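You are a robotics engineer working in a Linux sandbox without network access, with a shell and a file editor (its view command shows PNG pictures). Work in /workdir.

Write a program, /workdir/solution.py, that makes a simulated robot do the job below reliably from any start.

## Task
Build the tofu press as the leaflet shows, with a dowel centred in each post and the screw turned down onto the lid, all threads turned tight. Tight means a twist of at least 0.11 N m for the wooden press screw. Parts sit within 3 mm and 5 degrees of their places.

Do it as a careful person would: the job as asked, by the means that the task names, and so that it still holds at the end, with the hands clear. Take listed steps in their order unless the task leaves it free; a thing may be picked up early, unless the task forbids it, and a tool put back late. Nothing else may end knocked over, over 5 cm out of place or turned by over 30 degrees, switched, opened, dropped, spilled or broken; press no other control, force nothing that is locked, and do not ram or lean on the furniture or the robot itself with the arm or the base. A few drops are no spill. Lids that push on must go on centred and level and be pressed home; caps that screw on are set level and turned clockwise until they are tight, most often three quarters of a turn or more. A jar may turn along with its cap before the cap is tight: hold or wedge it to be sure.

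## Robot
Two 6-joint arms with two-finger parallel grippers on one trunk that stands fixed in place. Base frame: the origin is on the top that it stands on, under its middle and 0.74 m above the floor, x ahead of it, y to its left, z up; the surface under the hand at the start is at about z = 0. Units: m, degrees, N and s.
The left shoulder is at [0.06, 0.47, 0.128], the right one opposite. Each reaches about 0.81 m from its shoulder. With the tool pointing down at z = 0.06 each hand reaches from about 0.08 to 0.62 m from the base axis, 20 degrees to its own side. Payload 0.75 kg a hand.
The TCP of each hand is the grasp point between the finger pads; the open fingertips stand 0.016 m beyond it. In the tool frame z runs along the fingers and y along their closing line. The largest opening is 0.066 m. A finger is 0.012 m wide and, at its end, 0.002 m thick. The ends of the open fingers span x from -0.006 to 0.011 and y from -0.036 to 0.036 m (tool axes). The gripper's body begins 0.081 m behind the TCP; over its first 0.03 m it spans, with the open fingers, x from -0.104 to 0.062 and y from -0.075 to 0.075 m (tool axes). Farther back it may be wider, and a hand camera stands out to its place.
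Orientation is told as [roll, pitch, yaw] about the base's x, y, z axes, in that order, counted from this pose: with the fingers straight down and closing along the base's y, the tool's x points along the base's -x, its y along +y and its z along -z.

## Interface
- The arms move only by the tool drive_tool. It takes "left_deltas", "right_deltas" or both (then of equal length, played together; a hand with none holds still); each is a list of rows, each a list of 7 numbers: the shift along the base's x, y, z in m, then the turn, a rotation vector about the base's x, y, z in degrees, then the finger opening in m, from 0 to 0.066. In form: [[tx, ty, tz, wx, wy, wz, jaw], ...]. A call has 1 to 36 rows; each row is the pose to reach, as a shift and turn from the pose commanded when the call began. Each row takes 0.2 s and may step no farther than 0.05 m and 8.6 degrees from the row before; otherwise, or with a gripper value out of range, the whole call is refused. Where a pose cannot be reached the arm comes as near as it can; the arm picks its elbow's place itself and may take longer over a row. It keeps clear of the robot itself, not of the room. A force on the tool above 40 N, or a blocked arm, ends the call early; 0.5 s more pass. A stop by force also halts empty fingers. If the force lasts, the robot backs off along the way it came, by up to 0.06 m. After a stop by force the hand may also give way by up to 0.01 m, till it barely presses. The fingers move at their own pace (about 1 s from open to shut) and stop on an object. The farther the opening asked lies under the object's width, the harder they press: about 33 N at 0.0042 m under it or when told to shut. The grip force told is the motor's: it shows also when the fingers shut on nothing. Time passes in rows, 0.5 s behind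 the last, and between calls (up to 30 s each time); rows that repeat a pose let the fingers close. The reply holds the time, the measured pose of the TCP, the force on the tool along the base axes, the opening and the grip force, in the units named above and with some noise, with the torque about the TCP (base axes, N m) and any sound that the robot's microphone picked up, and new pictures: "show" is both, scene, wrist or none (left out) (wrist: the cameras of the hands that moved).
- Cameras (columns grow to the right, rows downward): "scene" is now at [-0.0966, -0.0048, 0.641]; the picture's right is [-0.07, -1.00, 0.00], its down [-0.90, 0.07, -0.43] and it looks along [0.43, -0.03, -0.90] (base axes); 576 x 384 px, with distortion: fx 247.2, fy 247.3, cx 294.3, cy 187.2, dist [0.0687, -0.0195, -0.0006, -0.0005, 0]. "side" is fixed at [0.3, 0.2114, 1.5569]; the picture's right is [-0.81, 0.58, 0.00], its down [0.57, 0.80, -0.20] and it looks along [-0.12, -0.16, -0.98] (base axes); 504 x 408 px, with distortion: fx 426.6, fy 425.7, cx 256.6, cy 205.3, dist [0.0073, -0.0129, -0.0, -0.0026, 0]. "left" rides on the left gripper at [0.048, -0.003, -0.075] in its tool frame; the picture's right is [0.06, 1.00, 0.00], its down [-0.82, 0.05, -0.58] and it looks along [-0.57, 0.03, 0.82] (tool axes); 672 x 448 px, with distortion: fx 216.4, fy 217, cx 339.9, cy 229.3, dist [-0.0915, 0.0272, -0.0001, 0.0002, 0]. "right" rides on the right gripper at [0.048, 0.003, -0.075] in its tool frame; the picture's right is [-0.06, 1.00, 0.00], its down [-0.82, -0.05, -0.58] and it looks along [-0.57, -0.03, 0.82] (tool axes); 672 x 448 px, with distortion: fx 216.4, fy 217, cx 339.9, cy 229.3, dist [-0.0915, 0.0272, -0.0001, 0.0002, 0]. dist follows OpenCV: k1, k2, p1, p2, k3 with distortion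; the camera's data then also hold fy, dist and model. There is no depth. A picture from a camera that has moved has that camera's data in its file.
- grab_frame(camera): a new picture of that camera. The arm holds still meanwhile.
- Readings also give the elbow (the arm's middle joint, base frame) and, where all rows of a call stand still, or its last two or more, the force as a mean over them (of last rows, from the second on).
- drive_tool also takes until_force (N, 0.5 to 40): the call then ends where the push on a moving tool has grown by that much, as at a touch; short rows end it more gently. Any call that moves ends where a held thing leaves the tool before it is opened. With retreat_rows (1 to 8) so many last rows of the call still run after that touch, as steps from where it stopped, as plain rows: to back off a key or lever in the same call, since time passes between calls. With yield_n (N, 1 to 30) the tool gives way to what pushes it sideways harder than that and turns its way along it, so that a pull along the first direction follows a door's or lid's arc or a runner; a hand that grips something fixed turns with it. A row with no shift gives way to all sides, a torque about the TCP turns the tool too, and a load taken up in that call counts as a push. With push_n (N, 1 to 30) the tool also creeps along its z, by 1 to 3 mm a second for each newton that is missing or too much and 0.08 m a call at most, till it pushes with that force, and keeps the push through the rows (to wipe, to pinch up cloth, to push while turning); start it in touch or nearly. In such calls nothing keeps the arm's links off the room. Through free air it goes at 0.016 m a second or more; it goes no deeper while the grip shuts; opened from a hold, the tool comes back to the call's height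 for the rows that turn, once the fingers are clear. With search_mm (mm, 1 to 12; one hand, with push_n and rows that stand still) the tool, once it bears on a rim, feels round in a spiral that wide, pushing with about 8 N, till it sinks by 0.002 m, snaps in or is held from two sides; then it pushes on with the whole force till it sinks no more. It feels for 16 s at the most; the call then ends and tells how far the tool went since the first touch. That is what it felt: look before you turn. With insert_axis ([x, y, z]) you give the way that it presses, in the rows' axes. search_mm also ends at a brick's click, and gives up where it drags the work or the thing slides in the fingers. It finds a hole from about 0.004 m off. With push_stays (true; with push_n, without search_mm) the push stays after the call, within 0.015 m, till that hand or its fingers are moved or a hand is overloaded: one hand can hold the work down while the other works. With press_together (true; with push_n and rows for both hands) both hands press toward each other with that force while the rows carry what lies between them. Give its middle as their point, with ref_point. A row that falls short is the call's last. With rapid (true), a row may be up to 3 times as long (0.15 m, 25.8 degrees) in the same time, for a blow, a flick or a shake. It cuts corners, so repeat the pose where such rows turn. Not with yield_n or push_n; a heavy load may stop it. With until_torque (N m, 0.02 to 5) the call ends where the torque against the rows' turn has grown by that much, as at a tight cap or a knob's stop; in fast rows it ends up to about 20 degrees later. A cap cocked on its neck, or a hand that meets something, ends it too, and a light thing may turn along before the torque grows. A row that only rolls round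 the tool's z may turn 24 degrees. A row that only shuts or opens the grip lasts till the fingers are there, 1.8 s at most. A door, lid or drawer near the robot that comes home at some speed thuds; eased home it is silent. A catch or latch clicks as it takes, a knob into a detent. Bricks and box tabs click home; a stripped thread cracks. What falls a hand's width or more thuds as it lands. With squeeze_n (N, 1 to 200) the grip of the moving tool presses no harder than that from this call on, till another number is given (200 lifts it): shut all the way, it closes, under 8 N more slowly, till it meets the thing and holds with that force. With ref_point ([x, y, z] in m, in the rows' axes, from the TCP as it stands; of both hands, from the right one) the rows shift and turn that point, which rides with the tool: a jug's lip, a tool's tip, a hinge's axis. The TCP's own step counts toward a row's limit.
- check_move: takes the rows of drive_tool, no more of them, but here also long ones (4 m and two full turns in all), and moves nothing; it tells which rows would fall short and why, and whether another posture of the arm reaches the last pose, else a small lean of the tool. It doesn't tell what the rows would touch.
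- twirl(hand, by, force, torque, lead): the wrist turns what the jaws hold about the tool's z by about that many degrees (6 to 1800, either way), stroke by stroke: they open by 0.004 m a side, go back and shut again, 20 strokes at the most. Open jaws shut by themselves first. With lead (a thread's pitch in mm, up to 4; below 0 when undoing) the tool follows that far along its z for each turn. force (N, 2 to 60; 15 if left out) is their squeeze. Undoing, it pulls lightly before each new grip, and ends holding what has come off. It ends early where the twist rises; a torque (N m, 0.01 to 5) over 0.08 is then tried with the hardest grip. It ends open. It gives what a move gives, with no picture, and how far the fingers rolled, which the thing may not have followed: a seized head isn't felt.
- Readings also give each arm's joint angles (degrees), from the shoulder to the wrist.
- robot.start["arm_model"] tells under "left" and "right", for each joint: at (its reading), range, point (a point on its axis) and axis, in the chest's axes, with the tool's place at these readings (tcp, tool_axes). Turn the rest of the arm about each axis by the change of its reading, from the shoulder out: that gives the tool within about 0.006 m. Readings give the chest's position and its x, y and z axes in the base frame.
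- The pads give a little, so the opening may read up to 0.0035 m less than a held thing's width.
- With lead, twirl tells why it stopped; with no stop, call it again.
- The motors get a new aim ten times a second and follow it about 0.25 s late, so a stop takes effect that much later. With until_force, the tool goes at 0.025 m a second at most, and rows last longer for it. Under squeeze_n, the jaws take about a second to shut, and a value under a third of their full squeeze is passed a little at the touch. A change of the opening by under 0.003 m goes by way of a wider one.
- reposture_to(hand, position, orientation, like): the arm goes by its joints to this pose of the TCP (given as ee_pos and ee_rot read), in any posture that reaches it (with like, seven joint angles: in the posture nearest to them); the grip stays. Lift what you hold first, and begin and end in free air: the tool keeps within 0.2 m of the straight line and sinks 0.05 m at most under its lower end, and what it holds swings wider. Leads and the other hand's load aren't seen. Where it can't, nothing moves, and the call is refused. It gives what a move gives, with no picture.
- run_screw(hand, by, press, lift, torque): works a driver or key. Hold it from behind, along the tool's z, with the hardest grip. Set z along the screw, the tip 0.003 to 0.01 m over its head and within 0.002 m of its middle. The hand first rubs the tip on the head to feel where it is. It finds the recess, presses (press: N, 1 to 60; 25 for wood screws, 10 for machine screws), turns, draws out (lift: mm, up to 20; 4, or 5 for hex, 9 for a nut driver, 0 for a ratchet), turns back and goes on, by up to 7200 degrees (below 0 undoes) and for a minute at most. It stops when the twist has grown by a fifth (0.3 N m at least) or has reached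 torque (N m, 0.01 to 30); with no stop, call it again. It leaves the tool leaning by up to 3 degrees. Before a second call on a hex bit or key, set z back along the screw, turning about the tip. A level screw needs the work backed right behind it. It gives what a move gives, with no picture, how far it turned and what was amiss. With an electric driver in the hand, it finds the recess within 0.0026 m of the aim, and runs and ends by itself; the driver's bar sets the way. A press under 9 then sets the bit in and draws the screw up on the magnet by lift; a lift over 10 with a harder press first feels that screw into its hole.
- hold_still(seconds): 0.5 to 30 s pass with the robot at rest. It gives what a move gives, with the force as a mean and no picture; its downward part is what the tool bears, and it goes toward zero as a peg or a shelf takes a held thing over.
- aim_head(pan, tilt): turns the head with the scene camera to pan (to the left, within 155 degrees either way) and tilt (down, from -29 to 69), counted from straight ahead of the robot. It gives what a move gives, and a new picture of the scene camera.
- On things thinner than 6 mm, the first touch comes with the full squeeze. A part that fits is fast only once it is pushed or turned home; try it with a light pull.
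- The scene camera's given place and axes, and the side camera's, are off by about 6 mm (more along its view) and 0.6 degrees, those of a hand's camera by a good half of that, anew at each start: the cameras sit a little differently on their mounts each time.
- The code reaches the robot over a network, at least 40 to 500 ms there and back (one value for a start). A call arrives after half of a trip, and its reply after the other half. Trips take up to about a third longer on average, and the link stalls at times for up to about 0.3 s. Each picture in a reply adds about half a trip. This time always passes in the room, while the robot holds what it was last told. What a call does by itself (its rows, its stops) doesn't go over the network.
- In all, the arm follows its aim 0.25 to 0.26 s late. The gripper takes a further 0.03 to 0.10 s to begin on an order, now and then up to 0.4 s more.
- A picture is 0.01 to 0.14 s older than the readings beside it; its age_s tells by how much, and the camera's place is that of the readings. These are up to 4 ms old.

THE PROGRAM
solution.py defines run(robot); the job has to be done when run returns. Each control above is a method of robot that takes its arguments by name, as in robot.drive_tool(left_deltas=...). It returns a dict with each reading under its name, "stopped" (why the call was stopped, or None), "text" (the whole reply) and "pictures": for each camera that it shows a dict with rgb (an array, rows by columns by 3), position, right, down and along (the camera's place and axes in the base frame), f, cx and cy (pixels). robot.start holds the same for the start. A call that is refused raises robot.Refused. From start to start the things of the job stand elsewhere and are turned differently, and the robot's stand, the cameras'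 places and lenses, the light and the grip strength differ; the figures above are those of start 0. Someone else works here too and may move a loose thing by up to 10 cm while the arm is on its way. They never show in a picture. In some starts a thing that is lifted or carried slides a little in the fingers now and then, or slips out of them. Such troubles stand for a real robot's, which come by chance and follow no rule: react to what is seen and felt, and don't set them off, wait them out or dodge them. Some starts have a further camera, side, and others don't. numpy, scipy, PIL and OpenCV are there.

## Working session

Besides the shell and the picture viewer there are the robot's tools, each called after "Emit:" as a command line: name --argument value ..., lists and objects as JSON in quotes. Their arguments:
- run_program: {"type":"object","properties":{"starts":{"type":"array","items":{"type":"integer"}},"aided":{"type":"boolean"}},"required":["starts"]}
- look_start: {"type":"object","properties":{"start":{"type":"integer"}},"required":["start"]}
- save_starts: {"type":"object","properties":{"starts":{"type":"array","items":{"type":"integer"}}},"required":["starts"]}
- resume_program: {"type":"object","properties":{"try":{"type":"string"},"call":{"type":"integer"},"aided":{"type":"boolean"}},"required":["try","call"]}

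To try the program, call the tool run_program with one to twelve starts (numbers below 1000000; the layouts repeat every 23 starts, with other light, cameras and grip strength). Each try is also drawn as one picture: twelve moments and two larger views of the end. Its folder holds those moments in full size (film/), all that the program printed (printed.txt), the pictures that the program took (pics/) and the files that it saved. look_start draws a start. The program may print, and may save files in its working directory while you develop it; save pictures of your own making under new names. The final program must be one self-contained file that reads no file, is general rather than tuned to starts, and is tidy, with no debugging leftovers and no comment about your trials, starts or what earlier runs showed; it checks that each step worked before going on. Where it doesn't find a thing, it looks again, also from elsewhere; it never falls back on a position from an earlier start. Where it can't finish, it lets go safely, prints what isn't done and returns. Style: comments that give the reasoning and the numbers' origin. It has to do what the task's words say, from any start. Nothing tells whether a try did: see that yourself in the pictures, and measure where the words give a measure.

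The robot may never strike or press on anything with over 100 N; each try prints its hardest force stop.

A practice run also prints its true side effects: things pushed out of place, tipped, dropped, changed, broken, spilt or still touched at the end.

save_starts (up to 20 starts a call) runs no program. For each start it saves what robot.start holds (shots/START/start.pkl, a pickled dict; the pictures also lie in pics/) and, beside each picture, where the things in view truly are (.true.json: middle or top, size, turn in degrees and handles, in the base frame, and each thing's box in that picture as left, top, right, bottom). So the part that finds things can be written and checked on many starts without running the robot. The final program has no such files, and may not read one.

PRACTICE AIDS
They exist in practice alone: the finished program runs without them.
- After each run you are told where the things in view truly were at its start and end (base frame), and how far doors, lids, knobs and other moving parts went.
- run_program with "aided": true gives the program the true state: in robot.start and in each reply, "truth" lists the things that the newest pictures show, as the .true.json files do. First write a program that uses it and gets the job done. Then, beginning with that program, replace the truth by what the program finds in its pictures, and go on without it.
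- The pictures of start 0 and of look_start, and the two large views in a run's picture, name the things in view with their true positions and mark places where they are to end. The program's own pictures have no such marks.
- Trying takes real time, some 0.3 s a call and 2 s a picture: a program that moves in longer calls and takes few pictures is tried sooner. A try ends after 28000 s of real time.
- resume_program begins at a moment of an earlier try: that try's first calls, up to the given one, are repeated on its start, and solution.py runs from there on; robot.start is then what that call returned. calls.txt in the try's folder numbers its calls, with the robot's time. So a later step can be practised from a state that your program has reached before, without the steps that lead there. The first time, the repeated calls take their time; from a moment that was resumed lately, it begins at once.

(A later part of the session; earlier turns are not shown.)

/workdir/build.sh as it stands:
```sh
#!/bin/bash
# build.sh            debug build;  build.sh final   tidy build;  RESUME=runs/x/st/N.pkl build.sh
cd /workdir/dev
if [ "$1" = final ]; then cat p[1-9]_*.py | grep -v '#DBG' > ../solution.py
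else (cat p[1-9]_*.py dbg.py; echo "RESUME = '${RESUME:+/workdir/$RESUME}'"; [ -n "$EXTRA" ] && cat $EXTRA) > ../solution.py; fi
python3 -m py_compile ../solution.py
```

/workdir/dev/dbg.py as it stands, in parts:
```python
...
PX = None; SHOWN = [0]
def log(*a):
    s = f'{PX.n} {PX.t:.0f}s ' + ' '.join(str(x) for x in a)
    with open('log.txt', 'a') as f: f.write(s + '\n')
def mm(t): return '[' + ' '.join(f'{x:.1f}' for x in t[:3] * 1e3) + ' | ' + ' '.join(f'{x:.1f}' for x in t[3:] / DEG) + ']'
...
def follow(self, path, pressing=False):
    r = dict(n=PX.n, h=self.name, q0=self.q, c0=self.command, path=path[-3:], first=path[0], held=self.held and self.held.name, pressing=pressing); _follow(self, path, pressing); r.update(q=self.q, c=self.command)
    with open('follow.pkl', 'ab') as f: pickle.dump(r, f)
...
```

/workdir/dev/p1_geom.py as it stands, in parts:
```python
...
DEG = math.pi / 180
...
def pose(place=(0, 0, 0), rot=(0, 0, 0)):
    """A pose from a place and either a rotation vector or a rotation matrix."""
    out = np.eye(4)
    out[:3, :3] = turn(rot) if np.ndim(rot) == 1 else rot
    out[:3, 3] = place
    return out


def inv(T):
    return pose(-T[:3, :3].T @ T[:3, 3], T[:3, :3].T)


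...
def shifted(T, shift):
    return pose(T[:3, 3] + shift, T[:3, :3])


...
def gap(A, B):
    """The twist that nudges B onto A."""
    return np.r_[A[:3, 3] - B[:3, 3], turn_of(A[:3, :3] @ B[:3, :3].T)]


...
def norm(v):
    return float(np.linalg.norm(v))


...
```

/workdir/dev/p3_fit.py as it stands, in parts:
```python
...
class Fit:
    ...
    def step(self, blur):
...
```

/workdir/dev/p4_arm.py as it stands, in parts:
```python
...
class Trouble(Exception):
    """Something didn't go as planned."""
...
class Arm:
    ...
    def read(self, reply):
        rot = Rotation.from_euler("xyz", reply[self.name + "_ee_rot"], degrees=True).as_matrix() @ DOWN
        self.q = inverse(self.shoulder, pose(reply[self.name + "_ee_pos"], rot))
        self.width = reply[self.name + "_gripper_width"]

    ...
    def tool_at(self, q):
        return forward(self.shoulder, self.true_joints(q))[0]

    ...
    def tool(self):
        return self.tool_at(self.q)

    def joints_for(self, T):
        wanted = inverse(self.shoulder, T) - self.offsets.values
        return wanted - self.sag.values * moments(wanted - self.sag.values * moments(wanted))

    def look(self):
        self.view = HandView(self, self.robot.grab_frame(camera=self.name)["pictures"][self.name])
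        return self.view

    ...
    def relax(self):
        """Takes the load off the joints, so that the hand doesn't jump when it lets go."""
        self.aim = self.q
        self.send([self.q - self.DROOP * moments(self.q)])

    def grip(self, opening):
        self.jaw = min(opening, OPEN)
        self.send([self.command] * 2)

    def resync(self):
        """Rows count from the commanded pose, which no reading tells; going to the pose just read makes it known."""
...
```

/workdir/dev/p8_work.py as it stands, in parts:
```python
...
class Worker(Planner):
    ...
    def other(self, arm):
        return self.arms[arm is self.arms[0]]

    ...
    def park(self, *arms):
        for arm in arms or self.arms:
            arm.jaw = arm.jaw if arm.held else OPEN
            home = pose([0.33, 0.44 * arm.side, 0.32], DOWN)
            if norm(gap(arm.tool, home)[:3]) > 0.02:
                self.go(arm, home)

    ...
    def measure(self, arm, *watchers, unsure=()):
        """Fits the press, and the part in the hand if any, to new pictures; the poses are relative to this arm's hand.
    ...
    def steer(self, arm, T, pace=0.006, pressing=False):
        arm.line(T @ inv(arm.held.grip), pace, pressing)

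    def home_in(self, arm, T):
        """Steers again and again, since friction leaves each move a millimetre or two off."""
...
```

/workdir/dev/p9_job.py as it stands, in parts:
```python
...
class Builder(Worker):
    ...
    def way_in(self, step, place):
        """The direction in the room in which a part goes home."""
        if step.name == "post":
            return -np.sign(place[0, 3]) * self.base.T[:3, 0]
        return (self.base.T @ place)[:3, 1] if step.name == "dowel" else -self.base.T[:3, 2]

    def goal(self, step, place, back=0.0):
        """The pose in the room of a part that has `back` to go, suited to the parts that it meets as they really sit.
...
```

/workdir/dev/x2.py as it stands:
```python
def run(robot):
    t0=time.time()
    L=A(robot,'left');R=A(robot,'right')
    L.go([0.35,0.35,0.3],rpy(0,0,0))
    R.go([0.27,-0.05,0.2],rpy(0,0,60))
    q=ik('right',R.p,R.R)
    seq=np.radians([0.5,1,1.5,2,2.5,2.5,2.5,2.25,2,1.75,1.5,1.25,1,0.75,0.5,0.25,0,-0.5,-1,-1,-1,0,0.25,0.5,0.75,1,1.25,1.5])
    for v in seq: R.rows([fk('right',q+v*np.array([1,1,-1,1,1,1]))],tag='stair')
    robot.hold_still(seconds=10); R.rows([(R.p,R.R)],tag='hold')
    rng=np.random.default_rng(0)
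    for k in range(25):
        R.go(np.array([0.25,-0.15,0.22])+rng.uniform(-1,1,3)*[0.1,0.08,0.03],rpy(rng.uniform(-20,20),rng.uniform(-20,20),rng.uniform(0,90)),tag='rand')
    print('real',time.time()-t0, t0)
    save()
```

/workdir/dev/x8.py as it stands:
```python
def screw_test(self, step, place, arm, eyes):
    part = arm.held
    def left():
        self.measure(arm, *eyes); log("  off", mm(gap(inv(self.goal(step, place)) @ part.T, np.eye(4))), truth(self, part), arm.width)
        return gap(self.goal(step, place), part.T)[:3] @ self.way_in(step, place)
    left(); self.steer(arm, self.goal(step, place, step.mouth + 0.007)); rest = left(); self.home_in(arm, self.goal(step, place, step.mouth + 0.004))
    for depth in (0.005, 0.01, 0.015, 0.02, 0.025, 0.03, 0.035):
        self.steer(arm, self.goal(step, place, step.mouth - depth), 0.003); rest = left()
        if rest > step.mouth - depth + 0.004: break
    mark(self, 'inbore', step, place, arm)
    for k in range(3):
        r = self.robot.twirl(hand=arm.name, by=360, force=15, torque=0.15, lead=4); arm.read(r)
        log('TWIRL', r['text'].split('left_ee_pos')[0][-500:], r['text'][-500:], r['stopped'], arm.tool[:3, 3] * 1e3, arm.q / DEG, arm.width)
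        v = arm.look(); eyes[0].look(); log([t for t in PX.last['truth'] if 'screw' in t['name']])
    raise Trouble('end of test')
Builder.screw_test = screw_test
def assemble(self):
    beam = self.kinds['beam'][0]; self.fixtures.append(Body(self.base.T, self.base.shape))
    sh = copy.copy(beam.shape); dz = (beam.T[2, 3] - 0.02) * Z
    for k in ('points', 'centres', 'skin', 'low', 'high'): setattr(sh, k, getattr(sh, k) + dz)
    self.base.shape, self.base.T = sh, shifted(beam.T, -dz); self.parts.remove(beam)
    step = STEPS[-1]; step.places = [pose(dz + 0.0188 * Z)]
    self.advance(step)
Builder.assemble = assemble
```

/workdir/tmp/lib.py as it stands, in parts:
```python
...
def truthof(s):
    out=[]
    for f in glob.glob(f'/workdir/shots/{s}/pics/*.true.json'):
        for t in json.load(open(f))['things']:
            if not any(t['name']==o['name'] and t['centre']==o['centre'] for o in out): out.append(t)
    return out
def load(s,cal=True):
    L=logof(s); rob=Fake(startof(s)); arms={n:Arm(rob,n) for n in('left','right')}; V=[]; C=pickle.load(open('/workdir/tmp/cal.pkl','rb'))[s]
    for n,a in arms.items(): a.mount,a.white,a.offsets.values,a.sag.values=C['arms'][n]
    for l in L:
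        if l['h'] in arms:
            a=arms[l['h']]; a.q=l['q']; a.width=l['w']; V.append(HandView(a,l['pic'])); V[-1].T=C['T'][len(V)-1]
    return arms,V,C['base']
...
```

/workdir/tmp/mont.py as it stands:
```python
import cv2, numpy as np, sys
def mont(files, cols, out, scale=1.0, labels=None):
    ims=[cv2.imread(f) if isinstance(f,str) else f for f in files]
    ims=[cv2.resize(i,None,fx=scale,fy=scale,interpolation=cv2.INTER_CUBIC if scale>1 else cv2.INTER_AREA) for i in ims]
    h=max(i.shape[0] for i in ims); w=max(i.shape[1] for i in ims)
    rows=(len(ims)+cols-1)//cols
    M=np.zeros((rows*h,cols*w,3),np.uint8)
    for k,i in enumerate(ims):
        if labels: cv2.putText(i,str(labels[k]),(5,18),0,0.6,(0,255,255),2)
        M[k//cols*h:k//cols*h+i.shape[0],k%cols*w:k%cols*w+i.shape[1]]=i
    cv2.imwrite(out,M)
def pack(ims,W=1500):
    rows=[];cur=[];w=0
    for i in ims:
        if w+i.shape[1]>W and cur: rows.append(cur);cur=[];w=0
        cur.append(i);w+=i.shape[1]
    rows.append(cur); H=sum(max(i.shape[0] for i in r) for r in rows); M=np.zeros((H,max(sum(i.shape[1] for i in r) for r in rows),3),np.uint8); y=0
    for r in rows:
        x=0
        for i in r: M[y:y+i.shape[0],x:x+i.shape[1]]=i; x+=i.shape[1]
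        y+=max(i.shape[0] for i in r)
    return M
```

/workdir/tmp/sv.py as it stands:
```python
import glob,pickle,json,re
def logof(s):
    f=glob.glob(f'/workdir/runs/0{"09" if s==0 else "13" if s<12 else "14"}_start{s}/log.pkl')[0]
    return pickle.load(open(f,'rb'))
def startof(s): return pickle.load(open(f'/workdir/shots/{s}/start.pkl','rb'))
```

```bash
cd /workdir && tail -60 runs/023_start1/log.txt | cut -c1-420; ls runs/023_start1 runs/023_start1/film; python3 - <<'E'
import pickle
f=open('runs/023_start1/replies.pkl','rb'); R=[]
while True:
    try: R.append(pickle.load(f))
    except EOFError: break
for n,name,kw,o in R:
    if name=='twirl':
        print(n,kw); print(o['text']); print({k:v for k,v in o.items() if k not in('text','truth','pictures') and not k.startswith(('left','chest'))})
E
```

```text
right_joint angles: [30.9, -28.1, 0.0, 140.9, 1.0, 67.3, 171.1]
right_elbow: [-0.0164, -0.5152, 0.423]
chest position: [-0.0, -0.0, 0.1279]
chest axes: [[1.0, 0.0, 0.0], [0.0, 1.0, 0.0], [0.0, 0.0, 1.0]]
fingers rolled: 250.0
strokes: 4 None [ 217.41 -376.8   102.88] [ 30.91 -28.1  141.     0.97  67.24 171.14] 0.0659
75 233s [{'name': 'wooden press screw', 'centre': [0.224, -0.374, 0.079], 'size': [0.044, 0.044, 0.078], 'yaw': 83.0, 'tilt': 0, 'foot_top_z': [0.04, 0.118]}]
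76 303s TWIRL time_s: 302.7
  0.2858]
right_ee_pos: [0.2227, -0.3712, 0.1015]
right_ee_rot: [-1.8, 0.2, -146.6]
right_contact_force: [-0.6, 1.5, 5.2]
right_mean force: [-0.52, 2.19, 5.04]
right_wrist_torque: [-0.6, -0.33, 0.09]
right_gripper_width: 0.065
right_finger_force: 0.1
right_joint angles: [29.3, -27.3, 0.0, 141.0, 2.0, 66.2, 175.0]
right_elbow: [-0.0142, -0.5122, 0.4238]
chest position: [-0.0, -0.0, 0.1279]
chest axes: [[1.0, 0.0, 0.0001], [0.0, 1.0, -0.0001], [-0.0001, 0.0001, 1.0]]
fingers rolled: 18.0
strokes: 3 None [ 220.69 -376.9    99.64] [ 29.34 -27.31 141.11   1.98  66.13 175.14] 0.065
78 303s [{'name': 'wooden press screw', 'centre': [0.218, -0.365, 0.079], 'size': [0.044, 0.044, 0.078], 'yaw': 71.0, 'tilt': 1, 'foot_top_z': [0.04, 0.119]}]
79 370s TWIRL time_s: 370.2
 8, 0.2086, 0.2858]
right_ee_pos: [0.2236, -0.3702, 0.1213]
right_ee_rot: [-2.2, -0.3, -132.2]
right_contact_force: [-1.6, 0.1, -2.2]
right_mean force: [-1.79, -0.17, -1.64]
right_wrist_torque: [0.06, -0.29, 0.07]
right_gripper_width: 0.0659
right_finger_force: 0.1
right_joint angles: [29.3, -27.9, 0.0, 137.4, 2.2, 71.5, 160.8]
right_elbow: [-0.0155, -0.5134, 0.4204]
chest position: [-0.0, -0.0, 0.1279]
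chest axes: [[1.0, 0.0, 0.0], [0.0, 1.0, 0.0], [0.0, 0.0, 1.0]]
fingers rolled: 3.0
strokes: 3 None [ 221.87 -375.97  119.52] [ 29.28 -27.95 137.5    2.1   71.45 160.8 ] 0.0659
81 370s [{'name': 'wooden press screw', 'centre': [0.229, -0.371, 0.079], 'size': [0.044, 0.044, 0.078], 'yaw': 75.0, 'tilt': 0, 'foot_top_z': [0.04, 0.118]}]
81 370s Traceback (most recent call last):
  File "solution.py", line 2152, in run
    job.build()
    ~~~~~~~~~^^
  File "solution.py", line 2071, in build
    self.assemble()
    ~~~~~~~~~~~~~^^
  File "solution.py", line 2180, in assemble
    self.advance(step)
    ~~~~~~~~~~~~^^^^^^
  File "solution.py", line 2047, in advance
    self.fit(step, place, arm, DOWEL_SHORT * (step.name == "dowel"))
    ~~~~~~~~^^^^^^^^^^^^^^^^^^^^^^^^^^^^^^^^^^^^^^^^^^^^^^^^^^^^^^^^
  File "solution.py", line 1971, in fit
    if step.name == "screw": return self.screw_test(step, place, arm, eyes)  #DBG
                                    ~~~~~~~~~~~~~~~^^^^^^^^^^^^^^^^^^^^^^^^
  File "solution.py", line 2172, in screw_test
    raise Trouble('end of test')
<run_path>.Trouble: end of test

81 370s END cpu 40
runs/023_start1:
calls.txt
film
film.png
follow.pkl
log.txt
ov
pics
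printed.txt
replies.pkl
solution.py
st

runs/023_start1/film:
00_0s.png
01_16s.png
02_33s.png
03_40s.png
04_56s.png
05_71s.png
06_88s.png
07_128s.png
08_147s.png
09_156s.png
10_303s.png
11_371s.png
73 {'hand': 'right', 'by': 360, 'force': 15, 'torque': 0.15, 'lead': 4}
time_s: 232.9
left_ee_pos: [0.1564, -0.2514, 0.1246]
left_ee_rot: [76.4, 11.7, -165.2]
left_contact_force: [-0.2, 0.3, -0.2]
left_mean force: [-0.11, 0.44, 0.67]
left_wrist_torque: [0.0, 0.01, -0.04]
left_gripper_width: 0.0663
left_finger_force: 0.0
left_joint angles: [86.0, 47.4, 0.0, 65.6, -124.3, 16.1, 26.4]
left_elbow: [0.0778, 0.2095, 0.2872]
right_ee_pos: [0.2191, -0.371, 0.1046]
right_ee_rot: [-0.9, 0.0, -140.6]
right_contact_force: [3.4, 1.9, 0.7]
right_mean force: [3.31, 2.17, 0.75]
right_wrist_torque: [-0.02, -0.09, 0.05]
right_gripper_width: 0.0659
right_finger_force: 0.2
right_joint angles: [30.9, -28.1, 0.0, 140.9, 1.0, 67.3, 171.1]
right_elbow: [-0.0164, -0.5152, 0.423]
chest position: [-0.0, -0.0, 0.1279]
chest axes: [[1.0, 0.0, 0.0], [0.0, 1.0, 0.0], [0.0, 0.0, 1.0]]
fingers rolled: 250.0
strokes: 4
{'stopped': None, 'time_s': 232.9, 'right_ee_pos': [0.2191, -0.371, 0.1046], 'right_ee_rot': [-0.9, 0.0, -140.6], 'right_contact_force': [3.4, 1.9, 0.7], 'right_mean force': [3.31, 2.17, 0.75], 'right_wrist_torque': [-0.02, -0.09, 0.05], 'right_gripper_width': 0.0659, 'right_finger_force': 0.2, 'right_joint angles': [30.9, -28.1, 0.0, 140.9, 1.0, 67.3, 171.1], 'right_elbow': [-0.0164, -0.5152, 0.423], 'fingers rolled': 250.0, 'strokes': 4}
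76 {'hand': 'right', 'by': 360, 'force': 15, 'torque': 0.15, 'lead': 4}
time_s: 302.7
left_ee_pos: [0.1563, -0.2513, 0.1242]
left_ee_rot: [76.3, 11.7, -165.2]
left_contact_force: [-0.4, 0.2, 0.1]
left_mean force: [0.08, -0.02, 0.02]
left_wrist_torque: [0.03, -0.01, 0.0]
left_gripper_width: 0.0663
left_finger_force: 0.1
left_joint angles: [86.0, 47.4, 0.0, 65.6, -124.3, 16.1, 26.5]
left_elbow: [0.0768, 0.2086, 0.2858]
right_ee_pos: [0.2227, -0.3712, 0.1015]
right_ee_rot: [-1.8, 0.2, -146.6]
right_contact_force: [-0.6, 1.5, 5.2]
right_mean force: [-0.52, 2.19, 5.04]
right_wrist_torque: [-0.6, -0.33, 0.09]
right_gripper_width: 0.065
right_finger_force: 0.1
right_joint angles: [29.3, -27.3, 0.0, 141.0, 2.0, 66.2, 175.0]
right_elbow: [-0.0142, -0.5122, 0.4238]
chest position: [-0.0, -0.0, 0.1279]
chest axes: [[1.0, 0.0, 0.0001], [0.0, 1.0, -0.0001], [-0.0001, 0.0001, 1.0]]
fingers rolled: 18.0
strokes: 3
{'stopped': None, 'time_s': 302.7, 'right_ee_pos': [0.2227, -0.3712, 0.1015], 'right_ee_rot': [-1.8, 0.2, -146.6], 'right_contact_force': [-0.6, 1.5, 5.2], 'right_mean force': [-0.52, 2.19, 5.04], 'right_wrist_torque': [-0.6, -0.33, 0.09], 'right_gripper_width': 0.065, 'right_finger_force': 0.1, 'right_joint angles': [29.3, -27.3, 0.0, 141.0, 2.0, 66.2, 175.0], 'right_elbow': [-0.0142, -0.5122, 0.4238], 'fingers rolled': 18.0, 'strokes': 3}
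79 {'hand': 'right', 'by': 360, 'force': 15, 'torque': 0.15, 'lead': 4}
time_s: 370.2
left_ee_pos: [0.1563, -0.2513, 0.1241]
left_ee_rot: [76.3, 11.7, -165.2]
left_contact_force: [0.7, 0.1, 0.7]
left_mean force: [0.19, -0.04, -0.03]
left_wrist_torque: [-0.01, 0.01, -0.03]
left_gripper_width: 0.0663
left_finger_force: 0.0
left_joint angles: [86.0, 47.4, 0.0, 65.6, -124.3, 16.1, 26.5]
left_elbow: [0.0768, 0.2086, 0.2858]
right_ee_pos: [0.2236, -0.3702, 0.1213]
right_ee_rot: [-2.2, -0.3, -132.2]
right_contact_force: [-1.6, 0.1, -2.2]
right_mean force: [-1.79, -0.17, -1.64]
right_wrist_torque: [0.06, -0.29, 0.07]
right_gripper_width: 0.0659
right_finger_force: 0.1
right_joint angles: [29.3, -27.9, 0.0, 137.4, 2.2, 71.5, 160.8]
right_elbow: [-0.0155, -0.5134, 0.4204]
chest position: [-0.0, -0.0, 0.1279]
chest axes: [[1.0, 0.0, 0.0], [0.0, 1.0, 0.0], [0.0, 0.0, 1.0]]
fingers rolled: 3.0
strokes: 3
{'stopped': None, 'time_s': 370.2, 'right_ee_pos': [0.2236, -0.3702, 0.1213], 'right_ee_rot': [-2.2, -0.3, -132.2], 'right_contact_force': [-1.6, 0.1, -2.2], 'right_mean force': [-1.79, -0.17, -1.64], 'right_wrist_torque': [0.06, -0.29, 0.07], 'right_gripper_width': 0.0659, 'right_finger_force': 0.1, 'right_joint angles': [29.3, -27.9, 0.0, 137.4, 2.2, 71.5, 160.8], 'right_elbow': [-0.0155, -0.5134, 0.4204], 'fingers rolled': 3.0, 'strokes': 3}
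```

```bash
cd /workdir && grep -v '^\(left\|right\|chest\|  0\.\| 8,\)' runs/023_start1/log.txt | grep -v 'fit \|found' | cut -c1-230 | head -40; cat runs/023_start1/calls.txt | tail -14 | cut -c1-200; ls runs/023_start1/pics | tail -20
```

```text
46 95s MARK surveyed
46 95s PLAN screw right 5.0 cost 0 [ 0.    0.   31.84]
48 128s spot screw 0.71 [0.0 2.1 -2.0 | 1.1 0.5 -0.9]
50 130s spot screw 0.7 [0.4 -0.2 -0.3 | -0.7 0.1 -0.3]
51 132s at grasp screw [-0.0 -1.4 1.3 | 0.1 0.2 -0.0]
54 136s grip screw 0.68 [0.0 0.5 -1.8 | -1.4 -0.4 0.1] 0.043
55 141s MARK carried
57 151s watch 21 0.81 [-85.96  46.91  66.12 122.99  16.52 -25.32]
59 151s   off [-1.3 2.0 62.6 | -1.0 0.8 -0.3] err [-275.9  313.1    0.5] 0.043
62 154s   off [-1.8 -0.7 41.5 | -0.9 1.7 -0.3] err [-275.8  313.5    0.4] 0.043
63 156s    home [-0.7 0.1 -0.0 | 0.1 0.3 -0.1]
64 157s    home [0.2 -1.1 0.8 | -0.1 0.1 -0.2]
65 158s    home [1.7 1.6 0.4 | 0.3 -0.4 -0.0]
66 159s    home [0.5 0.4 -0.0 | 0.1 -0.1 -0.0]
69 161s   off [-0.5 0.0 33.0 | 0.1 -0.7 -0.3] err [-275.4  312.5    0.9] 0.043
72 163s   off [-0.6 0.2 32.8 | -0.2 -0.7 -0.0] err [-276.6  311.     0.7] 0.0424
72 163s MARK inbore
73 233s TWIRL time_s: 232.9
 0.0778, 0.2095, 0.2872]
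fingers rolled: 250.0
strokes: 4 None [ 217.41 -376.8   102.88] [ 30.91 -28.1  141.     0.97  67.24 171.14] 0.0659
75 233s [{'name': 'wooden press screw', 'centre': [0.224, -0.374, 0.079], 'size': [0.044, 0.044, 0.078], 'yaw': 83.0, 'tilt': 0, 'foot_top_z': [0.04, 0.118]}]
76 303s TWIRL time_s: 302.7
fingers rolled: 18.0
strokes: 3 None [ 220.69 -376.9    99.64] [ 29.34 -27.31 141.11   1.98  66.13 175.14] 0.065
78 303s [{'name': 'wooden press screw', 'centre': [0.218, -0.365, 0.079], 'size': [0.044, 0.044, 0.078], 'yaw': 71.0, 'tilt': 1, 'foot_top_z': [0.04, 0.119]}]
79 370s TWIRL time_s: 370.2
fingers rolled: 3.0
strokes: 3 None [ 221.87 -375.97  119.52] [ 29.28 -27.95 137.5    2.1   71.45 160.8 ] 0.0659
81 370s [{'name': 'wooden press screw', 'centre': [0.229, -0.371, 0.079], 'size': [0.044, 0.044, 0.078], 'yaw': 75.0, 'tilt': 0, 'foot_top_z': [0.04, 0.118]}]
81 370s Traceback (most recent call last):
  File "solution.py", line 2152, in run
    job.build()
    ~~~~~~~~~^^
  File "solution.py", line 2071, in build
    self.assemble()
    ~~~~~~~~~~~~~^^
  File "solution.py", line 2180, in assemble
    self.advance(step)
    ~~~~~~~~~~~~^^^^^^
68 160.9 s grab_frame
69 161.2 s grab_frame
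70 163.4 s drive_tool
71 163.6 s grab_frame
72 164.0 s grab_frame
73 232.9 s twirl
74 233.1 s grab_frame
75 233.5 s grab_frame
76 302.7 s twirl
77 302.9 s grab_frame
78 303.3 s grab_frame
79 370.2 s twirl
80 370.5 s grab_frame
81 370.8 s grab_frame
084_right.json
084_right.png
085_left.json
085_left.png
087_right.json
087_right.png
088_left.json
088_left.png
091_right.json
091_right.png
092_left.json
092_left.png
095_right.json
095_right.png
096_left.json
096_left.png
099_right.json
099_right.png
100_left.json
100_left.png
```

View /workdir/runs/023_start1/film.png

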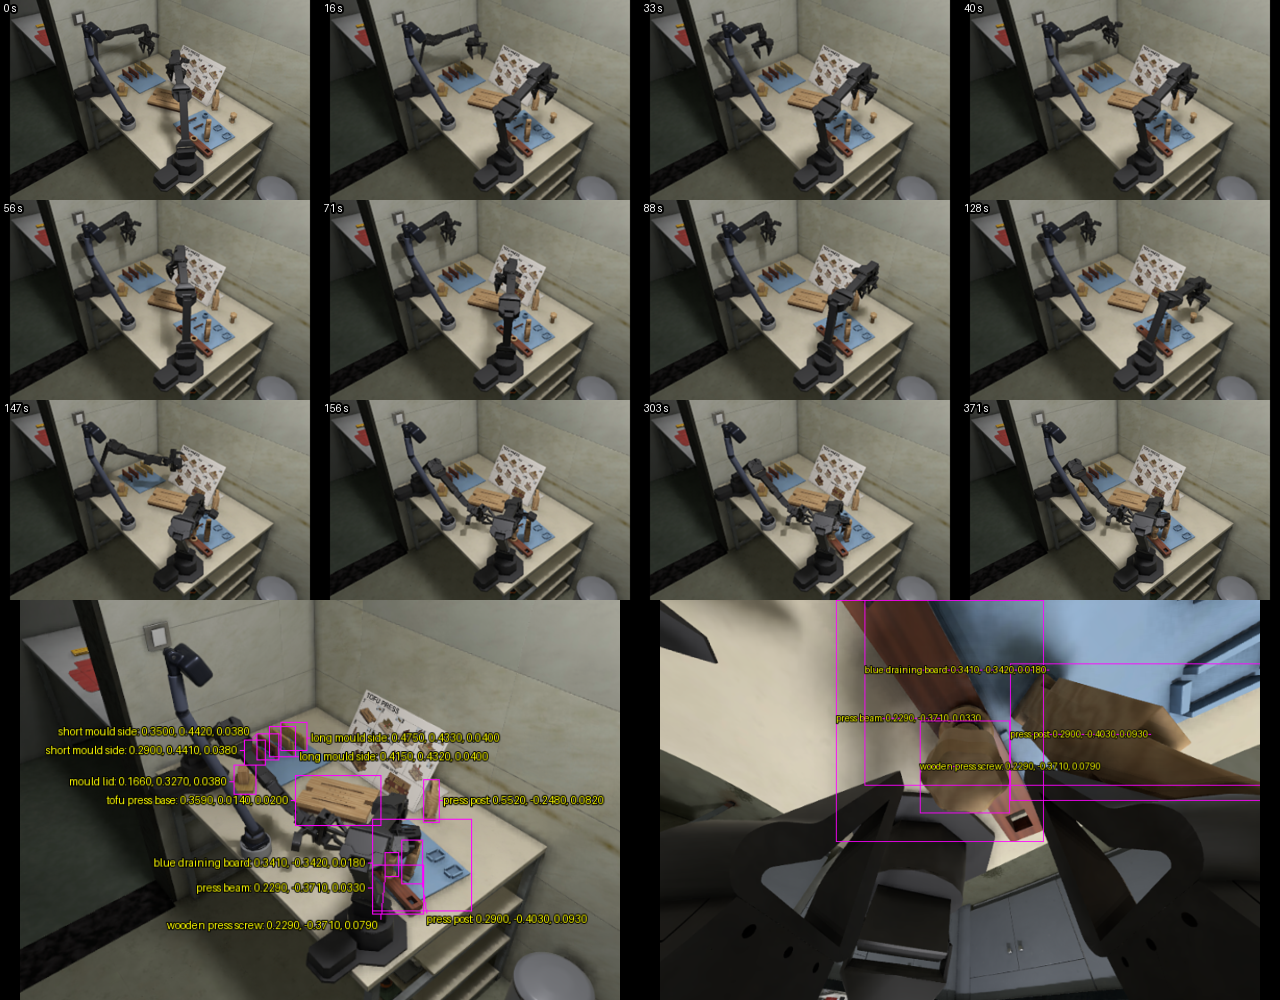

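```bash
cd /workdir && cat tmp/x1.py tmp/x2.py tmp/lib.py | cut -c1-220; python3 - <<'E'
import json,glob,numpy as np
for s in range(23):
    T={}
    for f in glob.glob(f'shots/{s}/pics/*.true.json'):
        d=json.load(open(f)); d=d if isinstance(d,list) else d.get('things',d)
        for t in d: T[(t['name'],tuple(t['centre']))]=t
    b=[k[1] for k in T if 'beam' in k[0]]
    if not b: continue
    print(s,b[0],[ (round(np.linalg.norm(np.subtract(k[1],b[0])[:2]),3)) for k in T if 'post' in k[0]],[k[1] for k in T if 'screw' in k[0]])
E
```

```text
exec(open('/workdir/tmp/lib.py').read())
NM={'long mould side':'long side','short mould side':'short side','mould lid':'lid','press post':'post','press beam':'beam','beam dowel':'dowel','wooden press screw':'screw'}
def world(s):
    P=Planner(Fake(startof(s))); C=pickle.load(open('/workdir/tmp/cal.pkl','rb'))[s]; D=pickle.load(open(f'/workdir/tmp/det{s}.pkl','rb'))
    for a in P.arms: a.mount,a.white,a.offsets.values,a.sag.values=C['arms'][a.name]; a.q=a.joints_for(pose([0.33,0.44*a.side,0.32],DOWN))
    P.base.T=C['base']
    for n,T in D['parts'][1:]:
        if 'dowel' in n: y=T[:3,1]; x=unit(np.cross(y,Z)); T=pose(T[:3,3],np.c_[x,y,np.cross(x,y)])
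        next(p for p in P.kinds[NM[n]] if p.T is None).T=T
    for T in D['boards']:
        if T[1,0]>0: T=T@pose(rot=Z*math.pi)
        P.boards.append(Body(T,rack_board_shape() if T[1,3]>0 else cradle_board_shape()))
    P.leaflet=Body(D['leaf'],leaflet_shape()); P.fixtures+=P.boards+[P.leaflet]
    return P
if __name__=='__main__':
  for s in map(int,sys.argv[1:]):
    t=time.time(); P=world(s); t1=time.time(); S=P.choose_site(); print(s,'site',S[:2,3]*1e3,round(yaw_of(S)/DEG),'from',(P.base.T[:2,3]*1e3).round(),round(yaw_of(P.base.T)/DEG),end=' ')
    ways=list(itertools.islice(P.base_ways(S),8))
    if not ways: print('NO WAY'); continue
    bl=[P.in_the_way(w,P.loose(),0.012) for w in ways]; k=int(np.argmin([len(b) for b in bl])); w=ways[k]; print(len(ways),k,[b.name for b in bl[k]],end=' ')
    for b in bl[k]: b.T=None
    for i in range(4):
        d=P.drag_plan(w)
        if d is None: print('NO DRAG',end=''); break
        print(d[0].name,len(d[2]),'/',len(w),round(d[1].cost,2),end='; '); w=w[len(d[2])-1:]; P.base.T=w[0]
        if len(w)==1: break
    print(round(t1-t,1),round(time.time()-t1,1))
exec(open('/workdir/tmp/x1.py').read().split("if __name__")[0].replace('Planner(','Builder('))
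def log(*a): pass
for s in map(int,sys.argv[1:]):
    t=time.time(); P=world(s); S=P.choose_site(); P.base.T=S; print(s,end=' ')
    zone = Body(S, block_shape(((-190, 190), (-115, 115), (-20, 200)))); P.kept_free=[zone]
    def aside(part,paths):
        pl=P.stopover(part,paths)
        if pl is None: print('NOSTOP',part.name,end=' '); return False
        print('via',part.name,pl[2].name[0],end=' '); part.T=pl[4][-1]; return True
    for part in P.loose():
        if distance(carried(part.shape, part.T[None]), 0.0, [zone])[0] < 0: aside(part,[p for _,p in P.paths(next(x for x in STEPS if x.name==part.name))])
    print('|',end=' ')
    for step in STEPS:
        for it in range(6):
            parts=[p for p in P.kinds[step.name] if p.seat is None]
            if not parts: break
            ways=P.paths(step); pl=P.direct(parts,[p for _,p in ways])
            if pl is None:
                if not aside(parts[0],[p for _,p in ways]): break
                continue
            r,part,arm,g,path=pl; place=next(a for a,b in ways if b is path); home=arm.q
            try:
                q=arm.joints_for(part.T@g.T@pose(-BACK_OFF*Z)); arm.jaw=g.opening; n1=len(P.route(arm,q)); arm.q=arm.joints_for(shifted(part.T@g.T,P.lift_for(part,part.T))); arm.held=part; part.grip=inv(g.T); arm.jaw=0
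                n2=len(P.route(arm,arm.joints_for(path[0]@g.T)))
            except Trouble as e: n1=n2='X'
            print(f'{step.name[:2]}:{arm.name[0]}{r:.1f}/{n1}{n2}',end=' '); arm.held=None; arm.q=home; arm.jaw=OPEN
            part.place=part.seat=place; part.T=S@place
    print(round(time.time()-t),flush=True)
import sys,pickle,glob,json,time,os
sys.path.insert(0,'/workdir/tmp')
from mont import *
from sv import *
for f in os.environ.get('PARTS','p1_geom p2_parts p3_fit p4_arm p5_see p6_find p7_plan p8_work p9_job').split():
    if os.path.exists(f'/workdir/dev/{f}.py'): exec(compile(open(f'/workdir/dev/{f}.py').read(),f,'exec'))
np.set_printoptions(precision=2,suppress=True,linewidth=200)
class Fake:
    def __init__(s,start): s.start=start
def draw(v,bodies,scale=2,crop=None,others=(),gain=None,mask=False):
    im=v.rgb[...,::-1]; im=cv2.convertScaleAbs(im,alpha=gain or 230/np.percentile(im,99))
    if mask: im[v.hidden,2]=np.minimum(im[v.hidden,2].astype(int)+70,255)
    im=cv2.resize(im,None,fx=scale,fy=scale,interpolation=cv2.INTER_CUBIC); allp=[]
    for b in bodies:
        e=Edges(v,b,list(bodies)+list(others),2)
        if not len(e.index): continue
        w=e.match(0.9)[1]/e.share; allp.append(e.pixels)
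        for p,k in zip(e.pixels,w): cv2.circle(im,tuple(int(x) for x in ((p+0.5)*scale-0.5)*16),14,(0,255,0) if k>0.4 else (255,0,255),-1,cv2.LINE_AA,4)
    if crop and allp:
        P=np.vstack(allp); lo=np.maximum(P.min(0)-crop,0)*scale; hi=(P.max(0)+crop)*scale
        im=im[int(lo[1]):int(hi[1]),int(lo[0]):int(hi[0])]
    return im
def truthof(s):
    out=[]
    for f in glob.glob(f'/workdir/shots/{s}/pics/*.true.json'):
        for t in json.load(open(f))['things']:
            if not any(t['name']==o['name'] and t['centre']==o['centre'] for o in out): out.append(t)
    return out
def load(s,cal=True):
    L=logof(s); rob=Fake(startof(s)); arms={n:Arm(rob,n) for n in('left','right')}; V=[]; C=pickle.load(open('/workdir/tmp/cal.pkl','rb'))[s]
    for n,a in arms.items(): a.mount,a.white,a.offsets.values,a.sag.values=C['arms'][n]
    for l in L:
        if l['h'] in arms:
            a=arms[l['h']]; a.q=l['q']; a.width=l['w']; V.append(HandView(a,l['pic'])); V[-1].T=C['T'][len(V)-1]
    return arms,V,C['base']
SHAPES={'tofu press base':base_shape,'long mould side':long_shape,'short mould side':short_shape,'mould lid':lid_shape,'press post':post_shape,'press beam':beam_shape,'beam dowel':dowel_shape,'wooden press screw':screw_s
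def gauge(s,baseT):
    tr=[t for t in truthof(s) if 'base' in t['name']][0]
    return pose(baseT[:3,3]-tr['centre'])
def topmap(P,extra=(),sc=450,label=''):
    im=np.full((int(0.85*sc),int(1.3*sc),3),235,np.uint8)
    def px(p): return np.stack([(0.65-p[...,1])*sc,(0.75-p[...,0])*sc],-1).astype(np.int32)
    col={0:(90,150,200),1:(60,200,220),2:(60,60,160),3:(40,70,110),4:(200,160,110),6:(255,255,255)}
    for b in P.fixtures+[P.base]+P.parts+list(extra):
        if b.T is None: continue
        for c,h,k in zip(b.shape.centres,b.shape.halves,b.shape.colours):
            hull=cv2.convexHull(px(apply(b.T,c+h*np.array(list(itertools.product((-1,1),repeat=3))))))
            if b in extra: cv2.polylines(im,[hull],True,(0,160,0),1)
            else: cv2.fillConvexPoly(im,hull,col[k]); cv2.polylines(im,[hull],True,(80,80,80),1)
    cv2.putText(im,str(label),(30,20),0,0.6,(0,0,0),2); return im
0 (0.36, -0.212, 0.024) [np.float64(0.325), np.float64(0.234)] [(0.439, -0.29, 0.049)]
1 (0.338, -0.24, 0.024) [np.float64(0.178), np.float64(0.214)] [(0.54, -0.411, 0.039)]
2 (0.354, -0.209, 0.024) [np.float64(0.243), np.float64(0.324)] [(0.396, -0.339, 0.049)]
3 (0.354, -0.249, 0.024) [np.float64(0.173), np.float64(0.114)] [(0.162, -0.348, 0.039)]
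4 (0.311, -0.203, 0.024) [np.float64(0.295), np.float64(0.174)] [(0.333, -0.455, 0.049)]
5 (0.318, -0.226, 0.024) [np.float64(0.338), np.float64(0.154)] [(0.353, -0.364, 0.049)]
6 (0.34, -0.229, 0.024) [np.float64(0.275), np.float64(0.306)] [(0.469, -0.207, 0.049)]
7 (0.285, -0.196, 0.024) [np.float64(0.138), np.float64(0.31)] [(0.521, -0.504, 0.039)]
8 (0.336, -0.241, 0.024) [np.float64(0.145), np.float64(0.28)] [(0.5, -0.378, 0.039)]
9 (0.349, -0.205, 0.024) [np.float64(0.278), np.float64(0.272)] [(0.537, -0.335, 0.039)]
10 (0.29, -0.179, 0.024) [np.float64(0.217), np.float64(0.145)] [(0.441, -0.462, 0.039)]
11 (0.252, -0.198, 0.024) [np.float64(0.114), np.float64(0.349)] [(0.525, -0.475, 0.039)]
12 (0.34, -0.229, 0.024) [np.float64(0.211), np.float64(0.207)] [(0.409, -0.507, 0.039)]
13 (0.334, -0.271, 0.024) [np.float64(0.266), np.float64(0.195)] [(0.36, -0.446, 0.049)]
14 (0.34, -0.179, 0.024) [np.float64(0.097), np.float64(0.246)] [(0.504, -0.453, 0.039)]
15 (0.334, -0.27, 0.024) [np.float64(0.333), np.float64(0.279)] [(0.364, -0.406, 0.049)]
16 (0.34, -0.229, 0.024) [np.float64(0.248), np.float64(0.209)] [(0.385, -0.516, 0.039)]
17 (0.283, -0.171, 0.024) [np.float64(0.194), np.float64(0.165)] [(0.463, -0.287, 0.039)]
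18 (0.357, -0.229, 0.024) [np.float64(0.246), np.float64(0.117)] [(0.243, -0.135, 0.039)]
19 (0.302, -0.188, 0.024) [np.float64(0.22), np.float64(0.239)] [(0.469, -0.306, 0.039)]
20 (0.43, -0.287, 0.024) [np.float64(0.184), np.float64(0.112)] [(0.234, -0.076, 0.039)]
21 (0.35, -0.242, 0.024) [np.float64(0.117), np.float64(0.184)] [(0.397, -0.435, 0.049)]
22 (0.223, -0.149, 0.024) [np.float64(0.372), np.float64(0.152)] [(0.342, -0.187, 0.049)]
```

```bash
cd /workdir && python3 - <<'E'
exec(open('tmp/lib.py').read())
for s in range(23):
    T=truthof(s); b=[t for t in T if t['name']=='press beam']
    if not b: continue
    c=np.array(b[0]['centre'])
    print(s,c,b[0]['yaw'],[round(norm((t['centre']-c)[:2]),3) for t in T if 'post' in t['name']],[t['centre'] for t in T if 'screw' in t['name']], startof(s)['left_ee_pos'])
E
```

```text
0 [ 0.27 -0.31  0.03] -92.0 [0.212, 0.172] [[0.439, -0.29, 0.049]] [0.319, 0.1521, 0.2829]
1 [ 0.22 -0.38  0.03] -92.0 [0.082, 0.359] [[0.54, -0.411, 0.039]] [0.4246, 0.3526, 0.2315]
2 [ 0.19 -0.07  0.02] 104.0 [0.199, 0.478] [[0.396, -0.339, 0.049]] [0.3555, 0.2836, 0.2597]
3 [ 0.27 -0.35  0.03] -89.0 [0.096, 0.079] [[0.162, -0.348, 0.039]] [0.3146, 0.1599, 0.2317]
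4 [ 0.15 -0.25  0.02] 93.0 [0.45, 0.215] [[0.333, -0.455, 0.049]] [0.3732, 0.3837, 0.2803]
5 [ 0.14 -0.19  0.01] -120.0 [0.518, 0.295] [[0.353, -0.364, 0.049]] [0.2971, 0.1919, 0.2749]
6 [ 0.17 -0.3   0.01] 101.0 [0.436, 0.433] [[0.469, -0.207, 0.049]] [0.293, 0.1983, 0.2768]
7 [ 0.16 -0.28  0.02] -84.0 [0.199, 0.386] [[0.521, -0.504, 0.039]] [0.284, 0.2112, 0.3027]
8 [ 0.21 -0.26  0.02] 89.0 [0.268, 0.359] [[0.5, -0.378, 0.039]] [0.3673, 0.3797, 0.3111]
9 [ 0.27 -0.43  0.03] 53.0 [0.332, 0.419] [[0.537, -0.335, 0.039]] [0.3067, 0.4225, 0.2867]
10 [ 0.2  -0.28  0.03] -90.0 [0.231, 0.211] [[0.441, -0.462, 0.039]] [0.3298, 0.257, 0.2558]
11 [ 0.14 -0.12  0.03] -81.0 [0.251, 0.485] [[0.525, -0.475, 0.039]] [0.2905, 0.2025, 0.3008]
12 [ 0.52 -0.36  0.01] 88.0 [0.43, 0.186] [[0.409, -0.507, 0.039]] [0.3601, 0.2952, 0.232]
13 [ 0.2  -0.33  0.03] 95.0 [0.394, 0.331] [[0.36, -0.446, 0.049]] [0.2721, 0.2264, 0.3078]
14 [ 0.23 -0.22  0.03] 102.0 [0.193, 0.22] [[0.504, -0.453, 0.039]] [0.2594, 0.3289, 0.353]
15 [ 0.2  -0.26  0.02] -99.0 [0.462, 0.414] [[0.364, -0.406, 0.049]] [0.3342, 0.251, 0.2327]
16 [ 0.2  -0.34  0.02] -82.0 [0.35, 0.198] [[0.385, -0.516, 0.039]] [0.3419, 0.2393, 0.2323]
17 [ 0.12 -0.25  0.02] 71.0 [0.276, 0.215] [[0.463, -0.287, 0.039]] [0.2906, 0.3018, 0.3355]
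18 [ 0.18 -0.34  0.02] -11.0 [0.202, 0.265] [[0.243, -0.135, 0.039]] [0.3297, 0.3095, 0.3112]
19 [ 0.12 -0.21  0.01] -101.0 [0.216, 0.295] [[0.469, -0.306, 0.039]] [0.4026, 0.4312, 0.2532]
20 [ 0.28 -0.31  0.03] 96.0 [0.222, 0.18] [[0.234, -0.076, 0.039]] [0.3199, 0.1487, 0.2309]
21 [ 0.27 -0.35  0.03] -87.0 [0.103, 0.123] [[0.397, -0.435, 0.049]] [0.304, 0.1804, 0.2784]
22 [ 0.07 -0.2   0.01] 94.0 [0.409, 0.204] [[0.342, -0.187, 0.049]] [0.3083, 0.2826, 0.3387]
```

```bash
cd /workdir && python3 - <<'E'
s=open('dev/x8.py').read()
tail=s[s.index('Builder.screw_test'):]
head='''def screw_test(self, step, place, arm, eyes):
    part = arm.held; mode = {0.2721: 'helix', 0.3298: 'twirl', 0.3199: 'push'}[self.robot.start['left_ee_pos'][0]]
    def left():
        self.measure(arm, *eyes); log("  off", mm(gap(inv(self.goal(step, place)) @ part.T, np.eye(4))), arm.width)
        return gap(self.goal(step, place), part.T)[:3] @ self.way_in(step, place)
    def tell(tag):
        r = PX.last; h = arm.name; arm.look()
        log(tag, arm.tool[:3, 3] * 1e3, 'q6', round(arm.q[5] / DEG), round(arm.command[5] / DEG), arm.width, r.get(h + '_contact_force'), r.get(h + '_wrist_torque'),
            [(t['centre'], t['yaw'], t['tilt']) for t in PX.last['truth'] if 'screw' in t['name'] or 'press beam' in t['name']])
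    left(); self.steer(arm, self.goal(step, place, step.mouth + 0.007)); rest = left(); self.home_in(arm, self.goal(step, place, step.mouth + 0.004))
    self.steer(arm, self.goal(step, place, step.mouth - 0.005), 0.003); rest = left()
    self.park(self.other(arm)); tell('in')
    def roll(by, down, pressing=True):
        T = arm.tool_at(arm.aim) if pressing else arm.tool
        arm.follow(arm.joints_for(np.array([shifted(T, -down * f * Z) @ pose(rot=by * f * Z) for f in np.linspace(0, 1, 2 + int(abs(by) / (7 * DEG)))[1:]])), pressing)
    def back(to):
        arm.relax(); arm.grip(0.058); roll(to * DEG - arm.q[5], 0, False); tell('back'); arm.grip(0); tell('shut')
    if mode == 'helix':
        for stroke in range(3):
            if stroke or arm.q[5] > 60 * DEG: back(-160); roll(0, 0.003)
            while arm.q[5] < 100 * DEG:
                roll(62 * DEG, 0.001); tell('helix')
    if mode == 'push':
        for stroke in range(2):
            back(-160)
            for k in range(2):
                z = arm.tool[:3, 2]
                r = self.robot.drive_tool(**{arm.name + '_deltas': [[0, 0, 0, *(z * 15 * (i + 1)).tolist(), 0] for i in range(10)]}, push_n=4, until_torque=0.2)
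                arm.read(r); log(r['stopped'], r['text'][:200].split('left_ee')[0], r['text'].split('chest axes')[-1][50:]); tell('push'); arm.resync()
    if mode == 'twirl':
        back(-100)
        for k in range(2):
            r = self.robot.twirl(hand=arm.name, by=450, force=15, torque=0.15, lead=4); arm.read(r)
            log('TWIRL', r['stopped'], r['text'].split('chest axes')[-1][50:]); tell('twirl')
    raise Trouble('end of test')
'''
open('dev/x8.py','w').write(head+tail)
E
EXTRA=x8.py ./build.sh
```

```text
(no output)
```

Emit:
run_program --starts '[13,10,20]' --aided true

```text
start 13: the program ran to its end; ended at 217 s after 115 calls; force stops 0; side effects: tofu screw is still touched; picture: runs/024_start13/film.png
truly, at the start (base frame, m): tofu press base middle [0.306, 0.032, 0.02], turned 149.0 degrees; long mould side middle [0.43, 0.461, 0.04], turned -88.0 degrees; short mould side middle [0.305, 0.467, 0.038], turned -88.0 degrees; press post middle [0.596, -0.316, 0.082], turned -56.0 degrees; beam dowel middle [0.334, -0.271, 0.024], turned -96.0 degrees; long mould side middle [0.37, 0.459, 0.04], turned -88.0 degrees; short mould side middle [0.245, 0.465, 0.038], turned -88.0 degrees; press post middle [0.529, -0.282, 0.082], turned -92.0 degrees; beam dowel middle [0.326, -0.34, 0.024], turned -96.0 degrees; mould lid middle [0.596, 0.338, 0.038], turned -122.0 degrees; press beam middle [0.202, -0.332, 0.027], turned 95.0 degrees; wooden press screw middle [0.36, -0.446, 0.049], turned 109.0 degrees; blue draining board middle [0.337, 0.403, 0.011], turned -88.0 degrees; tofu press leaflet middle [0.627, -0.021, 0.133], turned -92.0 degrees; blue draining board middle [0.338, -0.373, 0.018], turned -96.0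 degrees
truly, at the end (base frame, m): tofu press base middle [0.306, 0.032, 0.02], turned 149.0 degrees; long mould side middle [0.43, 0.461, 0.04], turned -88.0 degrees; short mould side middle [0.305, 0.467, 0.038], turned -88.0 degrees; press post middle [0.596, -0.316, 0.082], turned -56.0 degrees; beam dowel middle [0.337, -0.272, 0.024], turned -96.0 degrees; long mould side middle [0.37, 0.459, 0.04], turned -88.0 degrees; short mould side middle [0.245, 0.465, 0.038], turned -88.0 degrees; press post middle [0.529, -0.282, 0.082], turned -92.0 degrees; beam dowel middle [0.329, -0.341, 0.024], turned -96.0 degrees; mould lid middle [0.596, 0.338, 0.038], turned -122.0 degrees; press beam middle [0.203, -0.328, 0.028], turned 96.0 degrees; wooden press screw middle [0.201, -0.326, 0.061], turned 9.0 degrees; blue draining board middle [0.341, -0.374, 0.018], turned -96.0 degrees; blue draining board middle [0.337, 0.403, 0.011], turned -88.0 degrees

115 217s END cpu 48

start 10: the program ran to its end; ended at 304 s after 80 calls; force stops 0; side effects: none; picture: runs/024_start10/film.png
truly, at the start (base frame, m): tofu press base middle [0.29, 0.034, 0.02], turned 12.0 degrees; long mould side middle [0.394, 0.48, 0.04], turned -88.0 degrees; short mould side middle [0.269, 0.486, 0.038], turned -88.0 degrees; press post middle [0.426, -0.348, 0.092], turned -36.0 degrees; beam dowel middle [0.29, -0.179, 0.024], turned -90.0 degrees; long mould side middle [0.334, 0.478, 0.04], turned -88.0 degrees; short mould side middle [0.209, 0.485, 0.038], turned -88.0 degrees; press post middle [0.414, -0.254, 0.092], turned -126.0 degrees; beam dowel middle [0.29, -0.249, 0.024], turned -90.0 degrees; mould lid middle [0.29, 0.236, 0.044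], turned -83.0 degrees; press beam middle [0.205, -0.28, 0.033], turned -90.0 degrees; wooden press screw middle [0.441, -0.462, 0.039], turned -174.0 degrees; blue draining board middle [0.301, 0.422, 0.011], turned -88.0 degrees; tofu press leaflet middle [0.567, -0.01, 0.133], turned -94.0 degrees; blue draining board middle [0.305, -0.28, 0.018], turned -90.0 degrees
truly, at the end (base frame, m): tofu press base middle [0.29, 0.034, 0.02], turned 12.0 degrees; long mould side middle [0.394, 0.48, 0.04], turned -88.0 degrees; short mould side middle [0.269, 0.486, 0.038], turned -88.0 degrees; press post middle [0.426, -0.348, 0.092], turned -36.0 degrees; beam dowel middle [0.299, -0.18, 0.024], turned -88.0 degrees; long mould side middle [0.334, 0.478, 0.04], turned -88.0 degrees; short mould side middle [0.209, 0.485, 0.038], turned -88.0 degrees; press post middle [0.414, -0.254, 0.092], turned -126.0 degrees; beam dowel middle [0.29, -0.249, 0.024], turned -90.0 degrees; mould lid middle [0.29, 0.236, 0.044], turned -83.0 degrees; press beam middle [0.211, -0.275, 0.033], turned -106.0 degrees; wooden press screw middle [0.211, -0.275, 0.067], turned -153.0 degrees; blue draining board middle [0.305, -0.28, 0.018], turned -90.0 degrees; blue draining board middle [0.301, 0.422, 0.011], turned -88.0 degrees; tofu press leaflet middle [0.567, -0.01, 0.133], turned -94.0 degrees

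80 303s END cpu 67

start 20: the program ran to its end; ended at 205 s after 96 calls; force stops 0; side effects: tofu screw is still touched; picture: runs/024_start20/film.png
truly, at the start (base frame, m): tofu press base middle [0.4, -0.005, 0.02], turned -77.0 degrees; long mould side middle [0.455, 0.398, 0.04], turned -93.0 degrees; short mould side middle [0.331, 0.414, 0.038], turned -93.0 degrees; press post middle [0.437, -0.471, 0.092], turned -36.0 degrees; beam dowel middle [0.43, -0.287, 0.024], turned -100.0 degrees; long mould side middle [0.396, 0.401, 0.04], turned -93.0 degrees; short mould side middle [0.271, 0.417, 0.038], turned -93.0 degrees; press post middle [0.439, -0.399, 0.092], turned -75.0 degrees; beam dowel middle [0.418, -0.356, 0.024], turned -100.0 degrees; mould lid middle [0.293, 0.233, 0.048], turned -156.0 degrees; press beam middle [0.281, -0.313, 0.025], turned 96.0 degrees; wooden press screw middle [0.234, -0.076, 0.039], turned -175.0 degrees; blue draining board middle [0.358, 0.347, 0.011], turned -93.0 degrees; tofu press leaflet middle [0.63, 0.038, 0.133], turned -91.0 degrees; blue draining board middle [0.428, -0.389, 0.018], turned -100.0 degrees
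truly, at the end (base frame, m): tofu press base middle [0.4, -0.005, 0.02], turned -77.0 degrees; long mould side middle [0.455, 0.398, 0.04], turned -93.0 degrees; short mould side middle [0.331, 0.414, 0.038], turned -93.0 degrees; press post middle [0.437, -0.471, 0.092], turned -36.0 degrees; beam dowel middle [0.43, -0.287, 0.024], turned -100.0 degrees; long mould side middle [0.396, 0.401, 0.04], turned -93.0 degrees; short mould side middle [0.271, 0.417, 0.038], turned -93.0 degrees; press post middle [0.439, -0.399, 0.092], turned -75.0 degrees; beam dowel middle [0.418, -0.356, 0.024], turned -100.0 degrees; mould lid middle [0.293, 0.233, 0.048], turned -156.0 degrees; press beam middle [0.283, -0.31, 0.025], turned 87.0 degrees; wooden press screw middle [0.283, -0.308, 0.063], turned -84.0 degrees; blue draining board middle [0.428, -0.389, 0.018], turned -100.0 degrees; blue draining board middle [0.358, 0.347, 0.011], turned -93.0 degrees

96 205s END cpu 41
```

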